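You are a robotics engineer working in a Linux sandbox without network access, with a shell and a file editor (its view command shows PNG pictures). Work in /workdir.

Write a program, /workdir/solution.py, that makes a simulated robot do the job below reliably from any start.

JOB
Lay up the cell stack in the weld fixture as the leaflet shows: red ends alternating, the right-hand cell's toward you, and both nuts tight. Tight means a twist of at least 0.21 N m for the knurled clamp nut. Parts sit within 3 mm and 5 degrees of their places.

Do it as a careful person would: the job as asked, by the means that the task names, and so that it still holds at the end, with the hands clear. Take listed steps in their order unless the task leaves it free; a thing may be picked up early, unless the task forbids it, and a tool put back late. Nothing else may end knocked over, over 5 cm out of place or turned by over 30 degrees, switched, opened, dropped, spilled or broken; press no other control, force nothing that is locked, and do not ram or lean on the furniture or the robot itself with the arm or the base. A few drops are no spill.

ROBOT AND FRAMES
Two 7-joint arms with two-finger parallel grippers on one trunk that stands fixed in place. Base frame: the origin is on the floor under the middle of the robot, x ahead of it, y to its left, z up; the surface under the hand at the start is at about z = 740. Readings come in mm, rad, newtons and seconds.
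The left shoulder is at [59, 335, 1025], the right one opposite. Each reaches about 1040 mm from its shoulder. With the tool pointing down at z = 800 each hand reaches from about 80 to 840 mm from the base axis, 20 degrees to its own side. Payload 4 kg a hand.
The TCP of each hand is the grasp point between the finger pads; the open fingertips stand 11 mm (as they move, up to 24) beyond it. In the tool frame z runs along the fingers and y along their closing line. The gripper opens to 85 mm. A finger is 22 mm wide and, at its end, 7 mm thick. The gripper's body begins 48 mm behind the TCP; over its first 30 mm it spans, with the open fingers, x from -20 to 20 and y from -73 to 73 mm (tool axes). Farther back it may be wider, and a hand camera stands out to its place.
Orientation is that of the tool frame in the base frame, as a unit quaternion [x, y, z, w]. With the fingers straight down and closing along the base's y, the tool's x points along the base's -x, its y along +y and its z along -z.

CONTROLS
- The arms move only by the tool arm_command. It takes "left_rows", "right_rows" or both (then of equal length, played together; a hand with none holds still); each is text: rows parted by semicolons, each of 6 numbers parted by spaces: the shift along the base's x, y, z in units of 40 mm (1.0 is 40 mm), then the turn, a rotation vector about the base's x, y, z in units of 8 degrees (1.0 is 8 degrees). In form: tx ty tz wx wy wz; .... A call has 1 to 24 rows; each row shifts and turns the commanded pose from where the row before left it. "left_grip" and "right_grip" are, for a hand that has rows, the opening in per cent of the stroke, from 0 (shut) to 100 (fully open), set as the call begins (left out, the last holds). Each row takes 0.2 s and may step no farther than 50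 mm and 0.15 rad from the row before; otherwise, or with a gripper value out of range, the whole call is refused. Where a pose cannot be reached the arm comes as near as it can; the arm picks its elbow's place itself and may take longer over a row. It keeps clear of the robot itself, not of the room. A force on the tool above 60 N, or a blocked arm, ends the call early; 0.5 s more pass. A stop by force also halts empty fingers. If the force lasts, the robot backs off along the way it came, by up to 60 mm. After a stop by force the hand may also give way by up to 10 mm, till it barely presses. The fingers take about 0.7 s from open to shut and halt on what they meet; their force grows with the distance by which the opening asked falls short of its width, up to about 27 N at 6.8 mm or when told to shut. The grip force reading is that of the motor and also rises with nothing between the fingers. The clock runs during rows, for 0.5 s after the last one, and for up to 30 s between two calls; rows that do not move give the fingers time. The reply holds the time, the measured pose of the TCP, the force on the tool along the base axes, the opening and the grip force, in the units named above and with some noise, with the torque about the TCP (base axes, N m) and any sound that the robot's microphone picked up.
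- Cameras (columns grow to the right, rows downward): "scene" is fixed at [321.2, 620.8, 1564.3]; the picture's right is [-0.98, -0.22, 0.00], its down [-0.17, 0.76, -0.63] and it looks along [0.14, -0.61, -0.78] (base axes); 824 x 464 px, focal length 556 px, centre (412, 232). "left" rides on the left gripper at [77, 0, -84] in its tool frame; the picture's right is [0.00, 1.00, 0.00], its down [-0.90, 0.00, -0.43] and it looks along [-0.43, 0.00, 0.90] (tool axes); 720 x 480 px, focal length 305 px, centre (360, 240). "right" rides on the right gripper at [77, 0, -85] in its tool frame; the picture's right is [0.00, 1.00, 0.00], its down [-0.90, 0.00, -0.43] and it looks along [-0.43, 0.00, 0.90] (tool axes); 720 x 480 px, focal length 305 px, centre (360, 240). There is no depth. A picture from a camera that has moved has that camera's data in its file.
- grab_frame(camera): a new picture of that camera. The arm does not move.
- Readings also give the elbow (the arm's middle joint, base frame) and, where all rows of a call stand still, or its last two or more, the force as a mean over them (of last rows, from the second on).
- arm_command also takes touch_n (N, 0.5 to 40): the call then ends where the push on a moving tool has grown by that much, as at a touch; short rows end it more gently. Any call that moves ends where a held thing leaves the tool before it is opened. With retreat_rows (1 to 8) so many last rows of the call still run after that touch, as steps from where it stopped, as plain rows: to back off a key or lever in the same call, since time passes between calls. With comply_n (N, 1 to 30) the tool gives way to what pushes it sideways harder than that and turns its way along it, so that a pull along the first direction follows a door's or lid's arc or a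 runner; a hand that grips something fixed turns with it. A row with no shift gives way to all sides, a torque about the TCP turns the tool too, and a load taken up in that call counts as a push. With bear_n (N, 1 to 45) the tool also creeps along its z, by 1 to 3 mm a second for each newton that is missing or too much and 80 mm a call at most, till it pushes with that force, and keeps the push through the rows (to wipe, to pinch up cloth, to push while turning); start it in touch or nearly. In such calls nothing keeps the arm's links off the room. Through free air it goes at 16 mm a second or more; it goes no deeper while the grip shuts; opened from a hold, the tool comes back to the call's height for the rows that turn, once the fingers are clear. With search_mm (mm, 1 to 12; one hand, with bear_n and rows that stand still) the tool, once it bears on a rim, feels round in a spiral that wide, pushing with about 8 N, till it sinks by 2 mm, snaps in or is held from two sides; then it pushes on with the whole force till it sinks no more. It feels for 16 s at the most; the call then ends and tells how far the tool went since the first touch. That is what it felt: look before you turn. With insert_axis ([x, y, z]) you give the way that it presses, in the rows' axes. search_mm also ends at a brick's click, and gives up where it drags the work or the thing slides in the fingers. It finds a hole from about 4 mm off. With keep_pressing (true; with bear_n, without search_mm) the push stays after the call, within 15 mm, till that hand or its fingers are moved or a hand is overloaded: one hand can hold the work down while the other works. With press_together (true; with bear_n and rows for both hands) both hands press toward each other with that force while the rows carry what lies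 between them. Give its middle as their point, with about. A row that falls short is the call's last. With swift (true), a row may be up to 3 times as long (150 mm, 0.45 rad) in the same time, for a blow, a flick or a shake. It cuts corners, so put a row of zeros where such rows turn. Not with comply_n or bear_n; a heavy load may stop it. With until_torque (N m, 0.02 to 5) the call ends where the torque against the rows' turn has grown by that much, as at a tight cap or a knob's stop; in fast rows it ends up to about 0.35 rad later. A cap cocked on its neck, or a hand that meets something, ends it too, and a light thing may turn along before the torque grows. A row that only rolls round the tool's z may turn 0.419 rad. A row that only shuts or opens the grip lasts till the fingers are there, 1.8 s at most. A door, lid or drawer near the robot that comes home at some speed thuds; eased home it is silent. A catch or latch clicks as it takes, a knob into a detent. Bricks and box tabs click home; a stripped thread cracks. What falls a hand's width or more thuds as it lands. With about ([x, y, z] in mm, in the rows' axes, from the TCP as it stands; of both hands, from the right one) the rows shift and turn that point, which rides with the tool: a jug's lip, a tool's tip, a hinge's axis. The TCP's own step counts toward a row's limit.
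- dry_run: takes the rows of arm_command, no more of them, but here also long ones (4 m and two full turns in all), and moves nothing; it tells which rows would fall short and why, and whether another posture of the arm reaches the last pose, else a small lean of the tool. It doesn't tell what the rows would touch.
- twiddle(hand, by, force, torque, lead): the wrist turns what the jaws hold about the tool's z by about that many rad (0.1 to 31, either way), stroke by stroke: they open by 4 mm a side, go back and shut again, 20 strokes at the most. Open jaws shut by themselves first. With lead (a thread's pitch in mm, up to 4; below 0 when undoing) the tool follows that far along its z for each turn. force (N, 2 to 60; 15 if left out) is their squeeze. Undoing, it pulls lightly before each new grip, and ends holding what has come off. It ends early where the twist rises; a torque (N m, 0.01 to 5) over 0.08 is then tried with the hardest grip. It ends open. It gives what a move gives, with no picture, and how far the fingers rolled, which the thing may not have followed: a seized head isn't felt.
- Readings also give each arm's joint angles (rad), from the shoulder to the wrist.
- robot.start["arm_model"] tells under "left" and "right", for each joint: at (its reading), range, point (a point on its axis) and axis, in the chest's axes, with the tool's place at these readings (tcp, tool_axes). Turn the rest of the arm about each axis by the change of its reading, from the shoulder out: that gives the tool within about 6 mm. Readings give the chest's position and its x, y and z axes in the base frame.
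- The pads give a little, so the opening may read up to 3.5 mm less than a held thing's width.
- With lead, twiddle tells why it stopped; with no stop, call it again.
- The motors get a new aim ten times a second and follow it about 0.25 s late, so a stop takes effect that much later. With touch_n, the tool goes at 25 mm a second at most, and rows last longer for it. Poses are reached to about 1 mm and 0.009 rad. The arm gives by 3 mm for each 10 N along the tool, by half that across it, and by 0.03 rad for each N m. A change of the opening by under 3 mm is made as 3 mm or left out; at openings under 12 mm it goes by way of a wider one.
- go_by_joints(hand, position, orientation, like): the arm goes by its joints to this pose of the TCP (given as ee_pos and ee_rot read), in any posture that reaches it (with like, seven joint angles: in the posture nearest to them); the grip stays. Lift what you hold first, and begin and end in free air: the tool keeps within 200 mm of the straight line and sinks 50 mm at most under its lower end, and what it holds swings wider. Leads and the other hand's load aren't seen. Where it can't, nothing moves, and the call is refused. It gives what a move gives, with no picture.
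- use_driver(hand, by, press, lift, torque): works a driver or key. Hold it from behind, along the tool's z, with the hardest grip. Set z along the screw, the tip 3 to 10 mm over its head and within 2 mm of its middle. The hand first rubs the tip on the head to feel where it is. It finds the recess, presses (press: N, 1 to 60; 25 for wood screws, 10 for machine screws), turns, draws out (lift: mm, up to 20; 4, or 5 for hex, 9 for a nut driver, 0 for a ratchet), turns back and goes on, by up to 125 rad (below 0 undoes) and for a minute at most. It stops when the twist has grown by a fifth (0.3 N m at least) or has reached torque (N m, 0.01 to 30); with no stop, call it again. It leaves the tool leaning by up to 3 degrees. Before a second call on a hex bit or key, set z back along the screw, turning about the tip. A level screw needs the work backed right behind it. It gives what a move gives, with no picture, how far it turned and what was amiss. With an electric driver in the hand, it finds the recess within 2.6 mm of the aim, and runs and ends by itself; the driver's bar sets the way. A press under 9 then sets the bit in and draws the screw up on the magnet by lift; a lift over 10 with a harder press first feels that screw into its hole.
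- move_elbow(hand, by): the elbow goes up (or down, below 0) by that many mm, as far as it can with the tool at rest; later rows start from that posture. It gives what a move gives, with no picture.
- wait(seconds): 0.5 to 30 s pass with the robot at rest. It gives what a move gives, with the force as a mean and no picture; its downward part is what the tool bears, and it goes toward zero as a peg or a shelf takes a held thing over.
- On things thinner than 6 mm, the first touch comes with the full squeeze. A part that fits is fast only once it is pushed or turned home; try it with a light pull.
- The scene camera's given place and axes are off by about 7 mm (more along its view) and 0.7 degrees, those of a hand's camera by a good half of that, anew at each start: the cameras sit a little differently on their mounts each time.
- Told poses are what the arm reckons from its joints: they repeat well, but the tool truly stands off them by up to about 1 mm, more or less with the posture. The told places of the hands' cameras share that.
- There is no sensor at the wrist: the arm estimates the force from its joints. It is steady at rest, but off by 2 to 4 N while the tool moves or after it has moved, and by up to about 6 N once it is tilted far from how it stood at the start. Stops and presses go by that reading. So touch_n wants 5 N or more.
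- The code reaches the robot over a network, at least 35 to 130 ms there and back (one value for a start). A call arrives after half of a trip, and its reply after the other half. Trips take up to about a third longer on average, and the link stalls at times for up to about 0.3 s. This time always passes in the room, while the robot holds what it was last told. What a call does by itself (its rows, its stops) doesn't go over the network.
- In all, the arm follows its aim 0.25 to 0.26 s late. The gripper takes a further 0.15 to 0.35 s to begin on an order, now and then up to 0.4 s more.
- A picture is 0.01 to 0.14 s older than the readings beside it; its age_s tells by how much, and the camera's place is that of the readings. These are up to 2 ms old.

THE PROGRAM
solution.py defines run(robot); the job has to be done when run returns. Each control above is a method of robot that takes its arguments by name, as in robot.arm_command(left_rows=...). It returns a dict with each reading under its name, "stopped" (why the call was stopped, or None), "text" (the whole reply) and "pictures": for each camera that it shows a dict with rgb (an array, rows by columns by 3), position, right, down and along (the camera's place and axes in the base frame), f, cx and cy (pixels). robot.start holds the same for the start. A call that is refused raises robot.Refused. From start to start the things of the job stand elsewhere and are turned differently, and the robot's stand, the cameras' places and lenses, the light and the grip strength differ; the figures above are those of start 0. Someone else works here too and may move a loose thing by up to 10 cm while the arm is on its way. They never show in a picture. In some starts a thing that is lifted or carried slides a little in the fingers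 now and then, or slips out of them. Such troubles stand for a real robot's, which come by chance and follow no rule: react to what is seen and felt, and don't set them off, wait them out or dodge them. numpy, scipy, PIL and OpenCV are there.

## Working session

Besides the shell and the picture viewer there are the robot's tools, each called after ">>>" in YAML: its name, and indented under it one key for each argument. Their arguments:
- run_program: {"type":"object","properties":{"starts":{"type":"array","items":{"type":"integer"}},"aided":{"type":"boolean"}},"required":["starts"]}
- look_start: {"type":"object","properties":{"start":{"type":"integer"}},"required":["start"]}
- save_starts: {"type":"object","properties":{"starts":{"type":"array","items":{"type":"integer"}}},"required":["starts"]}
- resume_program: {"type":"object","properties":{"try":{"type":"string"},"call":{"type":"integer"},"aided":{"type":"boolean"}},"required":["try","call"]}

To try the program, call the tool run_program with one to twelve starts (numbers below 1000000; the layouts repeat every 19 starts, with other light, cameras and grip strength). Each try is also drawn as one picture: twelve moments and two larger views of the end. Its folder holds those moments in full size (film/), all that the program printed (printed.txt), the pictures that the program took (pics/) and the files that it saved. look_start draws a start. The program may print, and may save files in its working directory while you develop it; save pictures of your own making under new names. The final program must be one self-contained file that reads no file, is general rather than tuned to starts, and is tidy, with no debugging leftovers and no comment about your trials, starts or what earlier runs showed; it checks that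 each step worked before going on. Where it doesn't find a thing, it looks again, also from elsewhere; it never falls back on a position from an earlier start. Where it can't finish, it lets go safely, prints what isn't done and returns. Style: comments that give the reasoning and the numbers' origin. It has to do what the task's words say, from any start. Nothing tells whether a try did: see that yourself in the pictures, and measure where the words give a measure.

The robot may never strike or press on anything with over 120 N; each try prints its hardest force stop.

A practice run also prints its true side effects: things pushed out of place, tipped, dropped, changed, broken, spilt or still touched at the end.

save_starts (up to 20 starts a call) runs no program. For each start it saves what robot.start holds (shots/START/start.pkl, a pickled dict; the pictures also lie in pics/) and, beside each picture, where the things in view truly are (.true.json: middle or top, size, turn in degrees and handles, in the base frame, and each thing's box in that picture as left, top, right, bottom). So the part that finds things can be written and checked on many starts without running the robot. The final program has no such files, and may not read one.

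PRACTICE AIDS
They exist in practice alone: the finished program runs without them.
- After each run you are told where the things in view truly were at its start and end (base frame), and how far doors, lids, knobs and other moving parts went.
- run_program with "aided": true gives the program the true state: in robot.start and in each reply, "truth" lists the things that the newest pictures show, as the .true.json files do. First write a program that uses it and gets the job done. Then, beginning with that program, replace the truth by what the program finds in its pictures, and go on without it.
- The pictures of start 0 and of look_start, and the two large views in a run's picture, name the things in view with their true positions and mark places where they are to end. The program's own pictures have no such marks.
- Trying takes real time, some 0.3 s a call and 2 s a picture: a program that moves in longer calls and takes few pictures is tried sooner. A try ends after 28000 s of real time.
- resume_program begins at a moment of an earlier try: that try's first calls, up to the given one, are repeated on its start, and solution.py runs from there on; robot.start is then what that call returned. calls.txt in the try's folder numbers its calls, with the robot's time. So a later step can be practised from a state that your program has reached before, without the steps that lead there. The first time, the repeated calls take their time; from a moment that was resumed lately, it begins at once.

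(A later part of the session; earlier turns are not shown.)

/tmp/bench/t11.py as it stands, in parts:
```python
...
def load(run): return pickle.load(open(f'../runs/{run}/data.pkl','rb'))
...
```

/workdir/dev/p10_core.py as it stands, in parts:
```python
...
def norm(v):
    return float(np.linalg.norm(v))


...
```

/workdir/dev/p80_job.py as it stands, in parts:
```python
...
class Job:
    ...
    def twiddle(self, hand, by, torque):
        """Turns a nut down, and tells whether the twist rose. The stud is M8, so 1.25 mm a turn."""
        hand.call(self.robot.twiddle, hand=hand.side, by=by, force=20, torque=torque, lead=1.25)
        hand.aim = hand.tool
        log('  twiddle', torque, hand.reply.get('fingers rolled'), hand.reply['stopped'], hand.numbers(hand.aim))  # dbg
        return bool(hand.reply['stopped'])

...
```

```bash
cd /workdir/dev; for r in 040_start62 040_start63 040_start64 042_start103 042_start111 042_start130 042_start131 042_start139; do echo $r; grep -h "  twiddle" ../runs/$r/log.txt | grep -v '!!' | sed 's/the twist at the wrist rose to the torque asked for/STOP/' | awk '{printf "%s:%s%s ", $4,$5,($6=="None"?"":"*"); if($4=="0.45") print ""}'; done; grep -n "def gauge" -A22 p80_job.py; grep "held" ../runs/042_start111/log.txt | awk -F'[][ ]' '$2>=530 && $2<=560' | cut -c1-120
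```

```text
040_start62
0.3:15.359 0.3:15.708 0.3:7.854* 0.3:0.035* 0.45:1.501 
0.3:17.104 0.3:12.566 0.3:6.859* 0.3:0.017* 0.45:1.501 
040_start63
0.3:15.184 0.3:12.566 0.3:11.449* 0.3:0.017* 0.45:0.017* 
0.3:16.232 0.3:12.566 0.3:7.854* 0.3:0.017* 0.45:0.297* 
0.3:0.279* 0.3:0.035* 0.45:1.03* 
040_start64
0.3:15.01 0.3:12.566 0.3:11.886* 0.3:2.601* 0.45:1.501 
0.3:15.882 0.3:12.566 0.3:8.186* 0.3:0.017* 0.45:1.501 
042_start103
0.3:15.01 0.3:15.708 0.3:8.674* 0.3:0.017* 0.45:1.501 
0.3:15.882 0.3:12.566 0.3:7.732* 0.3:0.611* 0.45:1.501 
0.3:0.035* 0.3:0.017* 0.45:1.501 
042_start111
0.3:16.232 0.3:12.392 0.3:10.542* 0.3:0.017* 0.45:0.017* 
0.3:15.708 0.3:12.566 0.3:8.063* 0.3:0.035* 0.45:0.297* 
042_start130
0.3:16.232 0.3:12.392 0.3:10.542* 0.3:0.017* 0.45:0.017* 
0.3:15.708 0.3:12.566 0.3:8.43* 0.3:0.017* 0.45:0.017* 
042_start131
0.3:15.708 0.3:15.708 0.3:7.854* 0.3:0.017* 0.45:0.035* 
0.3:17.279 0.3:12.566 0.3:6.597* 0.3:0.035* 0.45:1.501 
042_start139
0.3:15.533 0.3:12.566 0.3:10.996* 0.3:0.035* 0.45:1.501 
0.3:16.232 0.3:15.708 0.3:4.852* 0.3:0.017* 0.45:1.501 
0.3:8.779 0.3:4.102* 0.3:0.506* 0.45:1.501 
284:    def gauge(self, move, view):
285-        """Measures how the thing sits in the fingers."""
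286-        hand, thing = move.hand, move.thing
287-        T = held_pose(view, thing.kind, thing.pose, move.grasp.frame)
288-        log('  in hand', show(inv(thing.pose @ move.grasp.frame) @ T @ move.grasp.frame), 'w', hand.width)  # dbg
289-        note('gauge', move, view, out=T)  # dbg
290-        thing.pose, hand.hold = T, inv(T) @ view.tool
291-
292-    def witness(self, move):
293-        """Has the other hand look at a held sheet or cell from the side. Its own camera sees it
294-        end on, and can hardly tell how far along it is held."""
295-        hand, other, thing = move.hand, self.other(move.hand), move.thing
296-        hand.travel(hand.aloft(move.goal @ hand.hold))
297-        hand.picture()
298-        with contextlib.suppress(Trouble):
299-            other.travel(other.overlooking(thing.middle, 140, 270 * other.sign, 48), OPEN)
300-        view = other.picture()
301-        self.park(other)
302-        T = side_pose(view, thing.kind, thing.pose, move.grasp.frame, [(make_fingers(hand.width), hand.tool)])
303-        log('  witness', show(inv(thing.pose @ move.grasp.frame) @ T @ move.grasp.frame), 'TRUTH', true_near(view.truth, thing.kind, T))  # dbg
304-        note('witness', move, view, out=T)  # dbg
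305-        hand.hold = move.grasp.squared(inv(T) @ hand.tool)
306-
[531 1208s]   held ['0.70', '0.61', '0.61', '0.25'] (0.21 0.06 -0.19 | -0.02 -0.52 1.29)
[533 1209s]   held ['0.74', '0.66', '0.66', '0.25'] (0.18 0.01 -0.23 | -0.01 -0.36 0.40)
[535 1210s]   held ['0.77', '0.69', '0.68', '0.18'] (0.05 0.01 -0.07 | -0.01 -0.17 -0.07)
[539 1214s]   held ['0.66', '0.53', '0.52', '0.14'] (0.08 -0.06 0.09 | -0.04 -0.12 4.96)
[541 1216s]   held ['0.67', '0.56', '0.56', '0.13'] (0.16 0.12 -0.14 | 0.04 -0.26 -4.38)
[543 1217s]   held ['0.69', '0.60', '0.59', '0.17'] (-0.14 0.04 0.19 | 0.01 -0.14 -1.24)
[547 1221s]   held ['0.66', '0.57', '0.57', '0.21'] (-0.06 -0.03 0.07 | -0.01 -0.08 0.92)
[549 1222s]   held ['0.68', '0.58', '0.58', '0.14'] (-0.07 0.04 0.09 | 0.01 -0.07 -1.64)
[551 1224s]   held ['0.71', '0.62', '0.62', '0.18'] (0.01 -0.01 0.02 | 0.00 -0.14 -0.05)
[555 1228s]   held ['0.69', '0.59', '0.58', '0.18'] (-0.00 -0.06 -0.01 | -0.02 0.03 2.60)
[557 1229s]   held ['0.70', '0.61', '0.61', '0.17'] (0.17 -0.00 -0.22 | -0.01 -0.08 0.89)
[559 1230s]   held ['0.68', '0.58', '0.57', '0.16'] (-0.03 0.06 0.03 | 0.02 -0.02 -2.26)
```

```bash
cd /workdir/dev; cat > t84.py <<'E'
# nut truth after each twiddle
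import sys,pickle,numpy as np
for run in sys.argv[1:]:
    tape=pickle.load(open(f'../runs/{run}/tape.pkl','rb')); print(run)
    for i,(n,kw,r) in enumerate(tape):
        if n=='twiddle' and isinstance(r,dict):
            h=kw['hand']; p=np.array(r[h+'_ee_pos']); t=r.get('truth') or []
            nuts=[th for th in (t['things'] if isinstance(t,dict) else t) if 'nut' in th['name'] and np.linalg.norm(np.array(th['centre'])[:2]-p[:2])<40]
            print('  ',i,kw['torque'],r['fingers rolled'],r.get('strokes'),(r['stopped'] or '')[:22],p,round(np.degrees(r[h+'_joint angles'][6])),[(th['centre'][2],th['yaw']) for th in nuts],r[h+'_width'])
E
python3 t84.py 042_start139 042_start128 042_start103; grep -h "seated" ../runs/042_start139/log.txt | awk -F'[][ ]' '$2>=420 && $2<=540' | cut -c1-140;  grep -h "seated" ../runs/042_start128/log.txt | awk -F'[][ ]' '$2>=450 && $2<=525' | cut -c1-140; grep -h gripped ../runs/042_start139/log.txt | head -2; grep -l "turns" ../runs/04[02]*/log.txt; grep -h "turns" ../runs/04[02]*/log.txt | cut -c1-250
```

```text
042_start139
   388 0.3 15.533 6  [596.8 -18.8 884.7] -161 [(866.0, -95.0)] 44.4
   390 0.3 12.566 5  [597.4 -18.5 882. ] -158 [(864.0, -95.0)] 44.4
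   392 0.3 10.996 6 the twist at the wrist [596.6 -18.8 882.5] -30 [(862.0, -16.0)] 44.4
   394 0.3 0.035 2 the twist at the wrist [596.2 -18.4 884.4] -34 [(862.0, -16.0)] 44.9
   396 0.45 1.501 2  [596.9 -17.9 884.2] -110 [(862.0, -17.0)] 44.4
   423 0.3 16.232 6  [ 597.3 -210.8  887.9] -168 [] 44.4
   425 0.3 15.708 6  [ 597.2 -210.8  881. ] -168 [] 44.4
   427 0.3 4.852 4 the twist at the wrist [ 597.3 -211.1  884. ] -102 [] 44.4
   429 0.3 0.017 2 the twist at the wrist [ 597.1 -210.7  884.4] -108 [] 44.4
   431 0.45 1.501 2  [ 597.3 -210.5  884.9] -130 [] 44.4
   446 0.3 8.779 8  [ 597.2 -210.2  884.5] -71 [] 44.4
   448 0.3 4.102 8 the twist at the wrist [ 597.3 -210.7  885.3] -146 [] 44.9
   450 0.3 0.506 2 the twist at the wrist [ 596.6 -210.8  884.7] -18 [] 44.9
   452 0.45 1.501 2  [ 597.9 -208.9  884.9] -94 [] 44.4
042_start128
   450 0.3 16.057 6  [547.2  31.2 887.5] -162 [] 44.7
   452 0.3 12.566 5  [547.2  31.  881.5] -161 [] 44.1
   454 0.3 10.559 6 the twist at the wrist [547.4  31.3 882.9] -20 [] 44.4
   456 0.3 0.035 2 the twist at the wrist [546.4  30.8 884.3] -24 [] 44.7
   458 0.45 1.501 2  [547.3  30.6 884.1] -100 [] 44.4
   487 0.3 16.755 6  [ 546.7 -160.9  887.2] -173 [(866.0, 135.0)] 44.4
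   489 0.3 12.566 5  [ 547.2 -161.1  883.5] -172 [(864.0, 136.0)] 44.4
   491 0.3 7.278 5 the twist at the wrist [ 547.3 -161.2  883.5] -68 [(862.0, 48.0)] 44.4
   493 0.3 0.035 2 the twist at the wrist [ 547.5 -161.7  884.6] -76 [(862.0, 38.0)] 44.4
   495 0.45 1.501 2  [ 547.2 -160.9  884.5] -149 [(862.0, 30.0)] 44.1
   506 0.3 6.213 9  [ 547.2 -160.7  884.4] 25 [(862.0, 25.0)] 45.6
   508 0.3 6.056 9  [ 547.  -161.   884.6] 16 [(862.0, 22.0)] 44.4
   510 0.3 8.029 9  [ 545.3 -160.2  884.7] -175 [(862.0, 19.0)] 44.4
   512 0.3 0.035 2 the twist at the wrist [ 547.  -160.7  883.6] -17 [(862.0, 19.0)] 44.4
   514 0.3 10.123 6 the grip shut on nothi [ 537.7 -135.5  877.8] 92 [(862.0, 16.0)] 0.0
042_start103
   416 0.3 15.01 6  [647.   32.  886.1] 160 [(866.0, -146.0)] 44.8
   418 0.3 15.708 6  [647.5  31.5 881. ] 161 [(863.0, 33.0)] 44.8
   420 0.3 8.674 5 the twist at the wrist [646.9  31.8 882.3] 76 [(862.0, -95.0)] 44.4
   422 0.3 0.017 2 the twist at the wrist [647.8  32.8 884.2] 80 [(862.0, -98.0)] 44.4
   424 0.45 1.501 2  [647.2  31.9 884. ] 104 [(862.0, -99.0)] 43.6
   454 0.3 15.882 6  [ 647.2 -160.7  887.3] -160 [] 45.6
   456 0.3 12.566 5  [ 646.5 -160.9  882.8] -160 [] 44.4
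   458 0.3 7.732 5 it turns too hard, or  [ 646.9 -160.4  882.6] -91 [] 44.4
   460 0.3 0.611 2 the twist at the wrist [ 646.9 -160.7  884.8] -130 [] 44.4
   462 0.45 1.501 2  [ 647.  -160.5  884.9] -152 [] 44.0
   473 0.3 0.035 2 the twist at the wrist [ 646.6 -160.7  884.1] -1 [] 45.6
   475 0.3 0.017 2 the twist at the wrist [ 646.9 -161.   884.5] -1 [] 44.4
   477 0.45 1.501 2  [ 647.3 -161.4  884.5] -77 [] 44.8
[439 1120s]   seated [0.74 0.75] 0.74 (0.56 -0.06 1.07 | -0.01 0.01 -0.00) [0.74 0.74 0.74 0.74]
[443 1124s]   seated [0.71 0.73] 0.72 (0.68 -0.27 1.63 | -0.01 0.01 -0.00) [0.72 0.72 0.72 0.72]
[457 1290s]   seated [0.74 0.76] 0.75 (0.46 -0.08 0.62 | -0.02 0.03 -0.00) [0.75 0.75 0.75 0.75]
[461 1295s]   seated [0.76 0.75] 0.76 (0.71 -0.15 0.79 | -0.01 0.00 -0.00) [0.75 0.75 0.75 0.75]
[492 1334s]   seated [0.67 0.7 ] 0.68 (1.19 0.59 -0.55 | -0.09 -0.46 0.12) [0.68 0.68]
[522 1369s]   seated [0.7  0.71] 0.71 (-1.33 -0.81 0.33 | 0.06 0.41 -0.09) [0.7 0.7]
[465 1001s]   seated [0.72 0.71] 0.72 (0.03 0.10 0.87 | -0.01 0.02 -0.00) [0.72 0.71 0.71 0.71]
[503 1245s]   seated [0.68 0.68] 0.68 (-0.06 -0.09 1.52 | -0.02 -0.01 0.00) [0.68 0.68 0.68 0.68]
[519 1540s]   seated [0.56 0.7 ] 0.63 (0.06 -0.29 0.60 | -0.05 0.01 -0.00) [0.63 0.63 0.63 0.23]
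[523 1545s]   seated [0.72 0.72] 0.72 (-0.28 0.18 -0.02 | -0.03 0.04 -0.00) [0.72 0.72 0.72 0.72]
[46 114s]   gripped 2.9 15.5 [ 1.7 -1.8  2.7] (0.18 0.29 -0.68 | 0.04 0.17 0.09)
[72 153s]   gripped 2.9 14.8 [ 0.2 -1.9 -0.5] (-0.44 -0.16 -0.14 | -0.07 -0.18 0.42)
../runs/042_start103/log.txt
[458 1160s]    !! twiddle it turns too hard, or the strokes slip, at about 0.27 N m []
[458 1160s]   twiddle 0.3 7.732 it turns too hard, or the strokes slip, at about 0.27 N m [ 646.63 -159.99  882.01   -0.25    0.07 -263.84]
```

```bash
cd /workdir/dev; grep -n "gripped" ../runs/042_start139/log.txt | awk '{print $4,$5}' | tr '\n' ';'; echo; for r in ../runs/04[02]_*; do echo -n "$r "; grep "gripped 2[89]\|gripped 30" $r/log.txt | awk '{printf "%s ", $5}'; echo; done; sed -n 386,393p ../runs/042_start139/calls.txt | cut -c1-150; python3 - <<'E'
import pickle
tape=pickle.load(open('../runs/042_start139/tape.pkl','rb'))
t=tape[392][2]['truth']; print(type(t)); t=t['things'] if isinstance(t,dict) else t
print([x for x in t if 'nut' in x['name']])
E
cat build.py; sed -n 1,60p p90_dbg.py
```

```text
2.9 15.5;2.9 14.8;2.9 15.1;7.9 19.6;7.9 19.8;26.4 19.4;26.4 20.3;26.4 19.8;26.4 19.9;22.1 19.8;28.8 19.7;29.2 19.9;29.5 19.7;16.1 19.4;16.1 19.9;24.0 20.1;16.1 19.4;16.1 19.5;
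../runs/040_start60 42.4 41.5 42.2 
../runs/040_start61 33.5 33.6 
../runs/040_start62 25.2 24.8 25.3 
../runs/040_start63 40.0 39.5 
../runs/040_start64 21.1 20.3 21.1 
../runs/040_start66 23.3 23.8 23.5 
../runs/042_start103 26.1 25.8 
../runs/042_start111 42.6 42.4 
../runs/042_start128 24.1 24.0 
../runs/042_start130 43.9 43.4 
../runs/042_start131 45.1 45.2 
../runs/042_start139 19.7 19.9 19.7 
386 647.1 s grab_frame
387 649.0 s arm_command
388 711.6 s twiddle
389 712.6 s arm_command
390 772.4 s twiddle
391 773.4 s arm_command
392 839.3 s twiddle
393 840.3 s arm_command
<class 'list'>
[{'name': 'knurled clamp nut', 'centre': [597.0, -19.0, 862.0], 'size': [30.0, 30.0, 16.0], 'yaw': -16.0, 'tilt': 0, 'foot_top_z': [854.0, 870.0]}]
import glob,sys
final='--final' in sys.argv
parts=sorted(glob.glob('/workdir/dev/p[0-9]*.py'))
src=''.join(open(f).read() for f in parts if not(final and 'dbg' in f))
if final: src=''.join(l for l in src.splitlines(True) if not l.rstrip().endswith('# dbg'))
for extra in sys.argv[1:]:
    if extra!='--final': src+='\n\n'+open('/workdir/dev/'+extra).read()
open('/workdir/solution.py','w').write(src); compile(src,'s','exec'); print(len(src.splitlines()),'lines')


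import pickle, sys, time  # dbg
np.set_printoptions(precision=2, suppress=True, linewidth=200)
CALLS = [0, 0.0]
LOG, FITS, NOTES, PICS = [], [], [], [0, None]
def log(*a):
    if LOG: print('[%d %.0fs]' % tuple(CALLS), *a, file=LOG[0], flush=True)
    else: print('[%d %.0fs]' % tuple(CALLS), *a)
_i0, _c0, _s0 = View.__init__, View.correct, settle
def _vinit(s, p, w, e): s.raw = (dict({k: v for k, v in p.items() if k != 'rgb'}, n=p.get('n', PICS[0])), w); s.truth = PICS[1]; _i0(s, p, w, e)
def _vcorr(s, e): s.err = np.array(e); _c0(s, e)
View.__init__, View.correct = _vinit, _vcorr
def settle(views, kind, T, spread, reach, others=(), about=None):
    out = _s0(views, kind, T, spread, reach, others, about); f = sys._getframe(1)
    while f.f_code.co_name in ('best_fit', 'refit', '<listcomp>', '<genexpr>'): f = f.f_back
    if LOG and f.f_code.co_name != 'sightings':
        FITS.append(dict(call=CALLS[0], by=f.f_code.co_name, views=[(*v.raw, v.err) for v in views], kind=kind.name, T=T, out=out[0], score=out[1], others=[(getattr(k, 'name', ''), P) for k, P in others], about=about, spread=spread, reach=reach))
    return out
def true_near(truth, kind, T):
    c = carry(T, (0, 0, (kind.height if kind is not CELL else 95) / 2))
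    some = [t for t in (truth['things'] if isinstance(truth, dict) else truth or []) if kind.name in t['name']]
    t = min(some, key=lambda t: norm(t['centre'] - c), default=None)
    return (t['centre'] - c, t['tilt'], t['yaw']) if t and norm(t['centre'] - c) < 25 else None
def true_all(truth, kind): return [(t['centre'], t['tilt'], t['yaw']) for t in (truth['things'] if isinstance(truth, dict) else truth or []) if kind.name in t['name']]
def note(tag, move, view, **more):
    g, T = move.grasp, move.thing.pose
    NOTES.append(dict(tag=tag, call=CALLS[0], kind=g.kind.name, grasp=gshow(g), frame=g.frame, T=T, view=(*view.raw, view.err), truth=view.truth, **more))
    T = more.get('out', T); t = true_near(view.truth, g.kind, T)
    if t: log('  TRUTH', tag, 'off', (T @ g.frame)[:3, :3].T @ t[0], 'tilt', t[1], 'mine %.1f' % tilt_of(T))
def gshow(g): return '%s side %s w %.0f depth %.1f lean %d' % (g.use, np.round([*g.side[:3, 3], *Rotation.from_matrix(g.side[:3, :3]).as_rotvec(degrees=True)]).astype(int), g.width, g.depth, g.lean)
def show(T): return '(%.2f %.2f %.2f | %.2f %.2f %.2f)' % (*T[:3, 3], *Rotation.from_matrix(T[:3, :3]).as_euler('ZYX', degrees=True)[::-1])
class Recorder:
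    def __init__(self, robot):
        self.robot, self.start, self.tape, self.t0 = robot, robot.start, [], time.time()
        self.tape.append(('start', {}, self.thin(robot.start)))
        if type(robot).__name__ != 'Replay': LOG.append(open('log.txt', 'w'))
    def thin(self, r):
        r = dict(r)
        if r.get('pictures'): r['pictures'] = {c: {k: v for k, v in p.items() if k != 'rgb'} for c, p in r['pictures'].items()}
        return r
    def __getattr__(self, name):
        f = getattr(self.robot, name)
        if name == 'Refused': return f
        def call(**kw):
            try: r = f(**kw)
            except self.robot.Refused as e:
                self.tape.append((name, kw, str(e))); log('REFUSED', name, str(e)[:300]); raise
            self.tape.append((name, kw, self.thin(r))); CALLS[0] += 1; CALLS[1] = r.get('t', CALLS[1])
            if r.get('pictures'): PICS[:] = PICS[0] + 1, r.get('truth')
            extra = [l for l in r['text'].splitlines() if 'sound' in l.lower() or 'heard' in l.lower() or 'microph' in l.lower()]
            if extra or (r.get('stopped') and 'touch_n' not in kw): log('   !!', name, r.get('stopped'), extra)
            return r
        return call
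    def save(self):
        if type(self.robot).__name__ != 'Replay': pickle.dump(self.tape, open('tape.pkl', 'wb')); pickle.dump(FITS, open('fits.pkl', 'wb')); pickle.dump(NOTES, open('notes.pkl', 'wb'))
        log('real time', round(time.time() - self.t0), 'cpu', round(time.process_time()))
def state_of(job):
    things = job.bench.things
    return dict(things=[(t.kind.name, t.pose, t.loose) for t in things], bare=np.packbits(job.bench.bare),
```

```bash
cd /workdir/dev; cat > ../solution.py <<'E'
import numpy as np
def run(robot):
    def nut(r):
        t=[x for x in r.get('truth') or [] if 'nut' in x['name'] and abs(x['centre'][1]-r['right_ee_pos'][1])<30]
        return (t[0]['centre'][2],t[0]['yaw']) if t else None
    def turn(deg,step=8,**kw):
        n=int(np.ceil(abs(deg)/step)); return robot.arm_command(right_rows=';'.join(['0 0 0 0 0 %f'%(deg/n/8)]*n),**kw)
    def meas(tag,n=6):
        R=[robot.wait(seconds=0.5) for _ in range(n)]; r=R[-1]
        T=np.array([x['right_ft_torque'][2] for x in R])
        print(tag,'j7 %.1f'%np.degrees(r['right_joint angles'][6]),'Tz %.2f sd %.2f'%(T.mean(),T.std()),nut(r),r['right_width'],r['right_finger_force'],r['right_ee_pos'][2]); return r
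    robot.grab_frame(camera='right')
    r=robot.twiddle(hand='right',by=9.6,force=20,torque=0.3,lead=1.25); print(r['fingers rolled'],r['stopped'],nut(r))
    r=robot.arm_command(right_rows='0 0 %f 0 0 0;0 0 0 0 0 0'%((883.5-r['right_ee_pos'][2])/40))
    r=turn(40-np.degrees(r['right_joint angles'][6])); robot.grab_frame(camera='right')
    turn(-10,2); meas('open'); 
    robot.arm_command(right_rows='0 0 0 0 0 0',right_grip=0); meas('shut')
    turn(-20,4); meas('20'); turn(-20,4); meas('40')
    for i in range(16):
        turn(-5,2.5); meas('%d'%(45+5*i),4)
    robot.arm_command(right_rows='0 0 0 0 0 0',right_grip=52); meas('opened')
    turn(-10,2); meas('open on'); 
    turn(120); turn(-10,2); meas('open')
    robot.arm_command(right_rows='0 0 0 0 0 0',right_grip=0); meas('shut')
    for i in range(8):
        turn(-4,2); meas('%d'%(4+4*i),4)
    robot.arm_command(right_rows='0 0 0 0 0 0',right_grip=52); meas('opened')
    for tq in (0.21,0.21,0.25,0.25,0.3,0.45):
        r=robot.twiddle(hand='right',by=1.0,force=20,torque=tq,lead=1.25); print(tq,r['fingers rolled'],r['stopped'],nut(r))
        r=robot.arm_command(right_rows='0 0 %f 0 0 0;0 0 0 0 0 0'%((884-r['right_ee_pos'][2])/40))
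E
```

```text
(no output)
```

>>> resume_program:
  try: "042_start139"
  call: 391
  aided: true

```text
start 139: the program ran to its end; ended at 1108 s after 201 calls; force stops 0; side effects: none; picture: runs/043_start139/film.png
truly, at the start (base frame, mm): prismatic cell middle [632.0, 242.0, 793.0], turned -90.0 degrees; prismatic cell middle [632.0, 184.0, 793.0], turned -90.0 degrees; prismatic cell middle [632.0, 126.0, 793.0], turned -90.0 degrees; prismatic cell middle [632.0, 68.0, 793.0], turned -90.0 degrees; pressure plate middle [642.0, -295.0, 788.0], turned -90.0 degrees; pressure plate middle [642.0, -455.0, 788.0], turned -90.0 degrees; insulating separator middle [642.0, -334.0, 786.0], turned -90.0 degrees; insulating separator middle [642.0, -376.0, 786.0], turned -90.0 degrees; insulating separator middle [642.0, -414.0, 786.0], turned -90.0 degrees; busbar carrier middle [453.0, -431.0, 753.0], turned -85.0 degrees; bridge busbar middle [516.0, 317.0, 750.0], turned 21.0 degrees; bridge busbar middle [415.0, 47.0, 750.0], turned 80.0 degrees; bridge busbar middle [425.0, 140.0, 750.0], turned 54.0 degrees; black pole lug middle [489.0, 76.0, 751.0], turned -57.0 degrees; red pole lug middle [406.0, -56.0, 751.0], turned -80.0 degrees; knurled clamp nut middle [376.0, -131.0, 748.0], turned 74.0 degrees
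truly, at the end (base frame, mm): prismatic cell middle [596.0, -69.0, 801.0], turned -90.0 degrees; prismatic cell middle [597.0, -100.0, 801.0], turned 90.0 degrees; prismatic cell middle [596.0, -130.0, 801.0], turned -90.0 degrees; prismatic cell middle [598.0, -161.0, 801.0], turned 90.0 degrees; pressure plate middle [596.0, -51.0, 796.0], turned -90.0 degrees; pressure plate middle [597.0, -179.0, 796.0], turned -90.0 degrees; insulating separator middle [597.0, -115.0, 794.0], turned -90.0 degrees; insulating separator middle [597.0, -85.0, 794.0], turned -90.0 degrees; insulating separator middle [597.0, -145.0, 794.0], turned -90.0 degrees; busbar carrier middle [597.0, -114.0, 858.0], turned -90.0 degrees; bridge busbar middle [516.0, 317.0, 750.0], turned 21.0 degrees; bridge busbar middle [415.0, 47.0, 750.0], turned 80.0 degrees; bridge busbar middle [425.0, 140.0, 750.0], turned 54.0 degrees; black pole lug middle [489.0, 76.0, 751.0], turned -57.0 degrees; red pole lug middle [406.0, -56.0, 751.0], turned -80.0 degrees; knurled clamp nut middle [597.0, -19.0, 862.0], turned -20.0 degrees
9.599 None (862.0, 74.0)
open j7 26.3 Tz 0.09 sd 0.01 (862.0, 74.0) 44.4 0.0 883.7
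shut j7 26.2 Tz 0.07 sd 0.01 (862.0, 75.0) 29.2 19.6 883.7
20 j7 8.3 Tz 0.08 sd 0.02 (862.0, 56.0) 29.2 19.9 883.7
40 j7 -9.7 Tz 0.11 sd 0.01 (862.0, 36.0) 29.2 19.6 883.6
45 j7 -13.8 Tz 0.03 sd 0.00 (862.0, 32.0) 29.2 19.5 883.5
50 j7 -18.3 Tz -0.05 sd 0.01 (862.0, 27.0) 29.2 19.4 883.5
55 j7 -22.7 Tz -0.14 sd 0.01 (862.0, 22.0) 29.2 20.0 883.5
60 j7 -27.2 Tz -0.13 sd 0.02 (862.0, 17.0) 29.2 19.7 883.5
65 j7 -31.7 Tz -0.09 sd 0.02 (862.0, 12.0) 29.2 19.6 883.5
70 j7 -36.4 Tz 0.00 sd 0.02 (862.0, 7.0) 29.2 20.3 883.5
75 j7 -40.7 Tz -0.01 sd 0.03 (862.0, 3.0) 29.2 20.0 883.4
80 j7 -45.0 Tz 0.05 sd 0.02 (862.0, -2.0) 29.2 20.5 883.4
85 j7 -49.6 Tz 0.19 sd 0.01 (862.0, -6.0) 28.8 19.3 883.4
90 j7 -54.0 Tz 0.18 sd 0.01 (862.0, -10.0) 29.2 19.9 883.4
95 j7 -58.4 Tz 0.23 sd 0.05 (862.0, -14.0) 29.2 19.7 883.3
100 j7 -62.8 Tz 0.21 sd 0.04 (862.0, -16.0) 29.5 19.8 883.3
105 j7 -67.2 Tz 0.30 sd 0.05 (862.0, -16.0) 30.0 19.5 883.3
110 j7 -71.8 Tz 0.16 sd 0.03 (862.0, -16.0) 30.0 19.6 883.3
115 j7 -76.2 Tz 0.12 sd 0.02 (862.0, -16.0) 30.0 20.4 883.3
120 j7 -80.9 Tz -0.09 sd 0.01 (862.0, -16.0) 29.5 19.3 883.3
opened j7 -80.9 Tz -0.10 sd 0.00 (862.0, -16.0) 43.9 0.0 883.3
open on j7 -89.9 Tz -0.08 sd 0.01 (862.0, -16.0) 43.9 0.1 883.7
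open j7 8.8 Tz 0.10 sd 0.01 (862.0, -16.0) 43.9 0.1 884.0
shut j7 8.8 Tz 0.09 sd 0.03 (862.0, -16.0) 30.0 19.6 884.1
4 j7 5.2 Tz 0.14 sd 0.03 (862.0, -16.0) 30.0 19.8 884.0
8 j7 1.9 Tz 0.16 sd 0.03 (862.0, -16.0) 29.5 19.5 884.0
12 j7 -2.3 Tz 0.15 sd 0.01 (862.0, -16.0) 29.2 19.8 884.0
16 j7 -5.5 Tz 0.23 sd 0.02 (862.0, -17.0) 28.8 19.7 884.0
20 j7 -9.0 Tz 0.17 sd 0.03 (862.0, -17.0) 29.2 19.6 884.0
24 j7 -12.5 Tz 0.22 sd 0.02 (862.0, -18.0) 29.5 20.0 884.0
28 j7 -16.3 Tz 0.22 sd 0.02 (862.0, -18.0) 30.0 19.7 883.9
32 j7 -19.6 Tz 0.29 sd 0.02 (862.0, -18.0) 30.0 19.9 883.9
opened j7 -20.0 Tz 0.17 sd 0.01 (862.0, -18.0) 44.4 0.0 883.8
0.21 0.035 the twist at the wrist rose to the torque asked for (862.0, -18.0)
0.21 0.0 the twist at the wrist rose to the torque asked for (862.0, -18.0)
0.25 0.017 the twist at the wrist rose to the torque asked for (862.0, -19.0)
0.25 0.035 the twist at the wrist rose to the torque asked for (862.0, -19.0)
0.3 0.995 None (862.0, -19.0)
0.45 0.995 None (862.0, -20.0)
```

```bash
cd /workdir/dev; cat > ../solution.py <<'E'
import numpy as np
def run(robot):
    def nut(r):
        t=[x for x in r.get('truth') or [] if 'nut' in x['name'] and abs(x['centre'][1]-r['right_ee_pos'][1])<30]
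        return (t[0]['centre'][2],t[0]['yaw']) if t else None
    def turn(deg,step=8,**kw):
        n=int(np.ceil(abs(deg)/step)); return robot.arm_command(right_rows=';'.join(['0 0 0 0 0 %f'%(deg/n/8)]*n),**kw)
    def grip(w): return robot.arm_command(right_rows='0 0 0 0 0 0',right_grip=w)
    def j7(r): return np.degrees(r['right_joint angles'][6])
    def home(r):
        d=(np.array([597.0,-18.8,883.5])-r['right_ee_pos'])/40
        r=robot.arm_command(right_rows='%f %f %f 0 0 0;0 0 0 0 0 0'%tuple(d)); return turn(40-j7(r),20)
    robot.grab_frame(camera='right')
    r=robot.twiddle(hand='right',by=9.6,force=20,torque=0.3,lead=1.25); r=home(r); robot.grab_frame(camera='right')
    grip(0); r=turn(-60,6); print('free',nut(r)); r=home(grip(52))
    for tq in (0.06,0.1,0.14,0.18,0.22,0.26,0.3,0.34):
        for k in range(2):
            a=grip(0); r=turn(-36,1.5,until_torque=tq); print('until',tq,'rolled %.0f'%(j7(a)-j7(r)),bool(r['stopped']),nut(r),'dT %.2f'%(r['right_ft_torque'][2]-a['right_ft_torque'][2])); r=home(grip(52))
    for step in (4,4,10,10,23,23,23,4):
        grip(0); r=turn(-90,step); print('step',step,nut(r),r['right_ee_pos']); r=home(grip(52))
    a=grip(0)
    for i in range(12):
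        r=robot.arm_command(right_rows='0 0 0.025 0 0 0;0 0 0.025 0 0 0'); print('pull',2*i+2,round(r['right_ee_pos'][2]-a['right_ee_pos'][2],1),round(r['right_wrist_force'][2]-a['right_wrist_force'][2],1),r['right_width'],r['stopped'])
        if r['stopped']: break
    grip(52)
E
```

```text
(no output)
```

>>> resume_program:
  try: "042_start139"
  call: 391
  aided: true

```text
start 139: the program ran to its end; ended at 1028 s after 139 calls; force stops 0; side effects: none; picture: runs/044_start139/film.png
truly, at the start (base frame, mm): prismatic cell middle [632.0, 242.0, 793.0], turned -90.0 degrees; prismatic cell middle [632.0, 184.0, 793.0], turned -90.0 degrees; prismatic cell middle [632.0, 126.0, 793.0], turned -90.0 degrees; prismatic cell middle [632.0, 68.0, 793.0], turned -90.0 degrees; pressure plate middle [642.0, -295.0, 788.0], turned -90.0 degrees; pressure plate middle [642.0, -455.0, 788.0], turned -90.0 degrees; insulating separator middle [642.0, -334.0, 786.0], turned -90.0 degrees; insulating separator middle [642.0, -376.0, 786.0], turned -90.0 degrees; insulating separator middle [642.0, -414.0, 786.0], turned -90.0 degrees; busbar carrier middle [453.0, -431.0, 753.0], turned -85.0 degrees; bridge busbar middle [516.0, 317.0, 750.0], turned 21.0 degrees; bridge busbar middle [415.0, 47.0, 750.0], turned 80.0 degrees; bridge busbar middle [425.0, 140.0, 750.0], turned 54.0 degrees; black pole lug middle [489.0, 76.0, 751.0], turned -57.0 degrees; red pole lug middle [406.0, -56.0, 751.0], turned -80.0 degrees; knurled clamp nut middle [376.0, -131.0, 748.0], turned 74.0 degrees
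truly, at the end (base frame, mm): prismatic cell middle [596.0, -69.0, 801.0], turned -90.0 degrees; prismatic cell middle [597.0, -100.0, 801.0], turned 90.0 degrees; prismatic cell middle [596.0, -130.0, 801.0], turned -90.0 degrees; prismatic cell middle [598.0, -161.0, 801.0], turned 90.0 degrees; pressure plate middle [596.0, -51.0, 796.0], turned -90.0 degrees; pressure plate middle [597.0, -179.0, 796.0], turned -90.0 degrees; insulating separator middle [597.0, -115.0, 794.0], turned -90.0 degrees; insulating separator middle [597.0, -85.0, 794.0], turned -90.0 degrees; insulating separator middle [597.0, -145.0, 794.0], turned -90.0 degrees; busbar carrier middle [597.0, -114.0, 858.0], turned -90.0 degrees; bridge busbar middle [516.0, 317.0, 750.0], turned 21.0 degrees; bridge busbar middle [415.0, 47.0, 750.0], turned 80.0 degrees; black pole lug middle [489.0, 76.0, 751.0], turned -57.0 degrees; red pole lug middle [406.0, -56.0, 751.0], turned -80.0 degrees; knurled clamp nut middle [597.0, -19.0, 862.0], turned -22.0 degrees; knurled clamp nut middle [403.0, -244.0, 748.0], turned -82.0 degrees
free (862.0, 14.0)
until 0.06 rolled 1 True (862.0, 13.0) dT -0.05
until 0.06 rolled 9 True (862.0, 6.0) dT -0.11
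until 0.1 rolled 1 True (862.0, 5.0) dT -0.08
until 0.1 rolled 1 True (862.0, 5.0) dT 0.06
until 0.14 rolled 1 True (862.0, 3.0) dT 0.00
until 0.14 rolled 1 True (862.0, 3.0) dT -0.11
until 0.18 rolled 32 True (862.0, -8.0) dT -0.18
until 0.18 rolled 1 True (862.0, -8.0) dT -0.11
until 0.22 rolled 6 True (862.0, -11.0) dT -0.20
until 0.22 rolled 4 True (862.0, -10.0) dT -0.04
until 0.26 rolled 5 True (862.0, -11.0) dT 0.00
until 0.26 rolled 4 True (862.0, -11.0) dT -0.13
until 0.3 rolled 5 True (862.0, -11.0) dT -0.04
until 0.3 rolled 6 True (862.0, -12.0) dT -0.13
until 0.34 rolled 10 True (862.0, -13.0) dT 0.07
until 0.34 rolled 5 True (862.0, -13.0) dT 0.07
step 4 (862.0, -15.0) [597.2, -18.6, 883.5]
step 4 (862.0, -16.0) [596.9, -18.6, 883.1]
step 10 (862.0, -16.0) [596.8, -18.4, 883.4]
step 10 (862.0, -17.0) [596.6, -18.5, 883.4]
step 23 (862.0, -19.0) [596.5, -18.6, 882.7]
step 23 (862.0, -20.0) [597.1, -18.2, 883.0]
step 23 (862.0, -21.0) [596.6, -18.1, 882.5]
step 4 (862.0, -22.0) [597.0, -18.4, 882.8]
pull 2 0.0 -5.3 30.0 None
pull 4 0.1 -10.6 30.0 None
pull 6 0.1 -14.4 30.0 None
pull 8 1.6 -15.5 30.0 None
pull 10 3.4 -15.6 30.0 None
pull 12 5.8 -15.1 30.0 None
pull 14 15.5 -0.5 0.0 stopped in row 2 (right hand): the held thing left the tool; the commanded pose is now the measured one
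```

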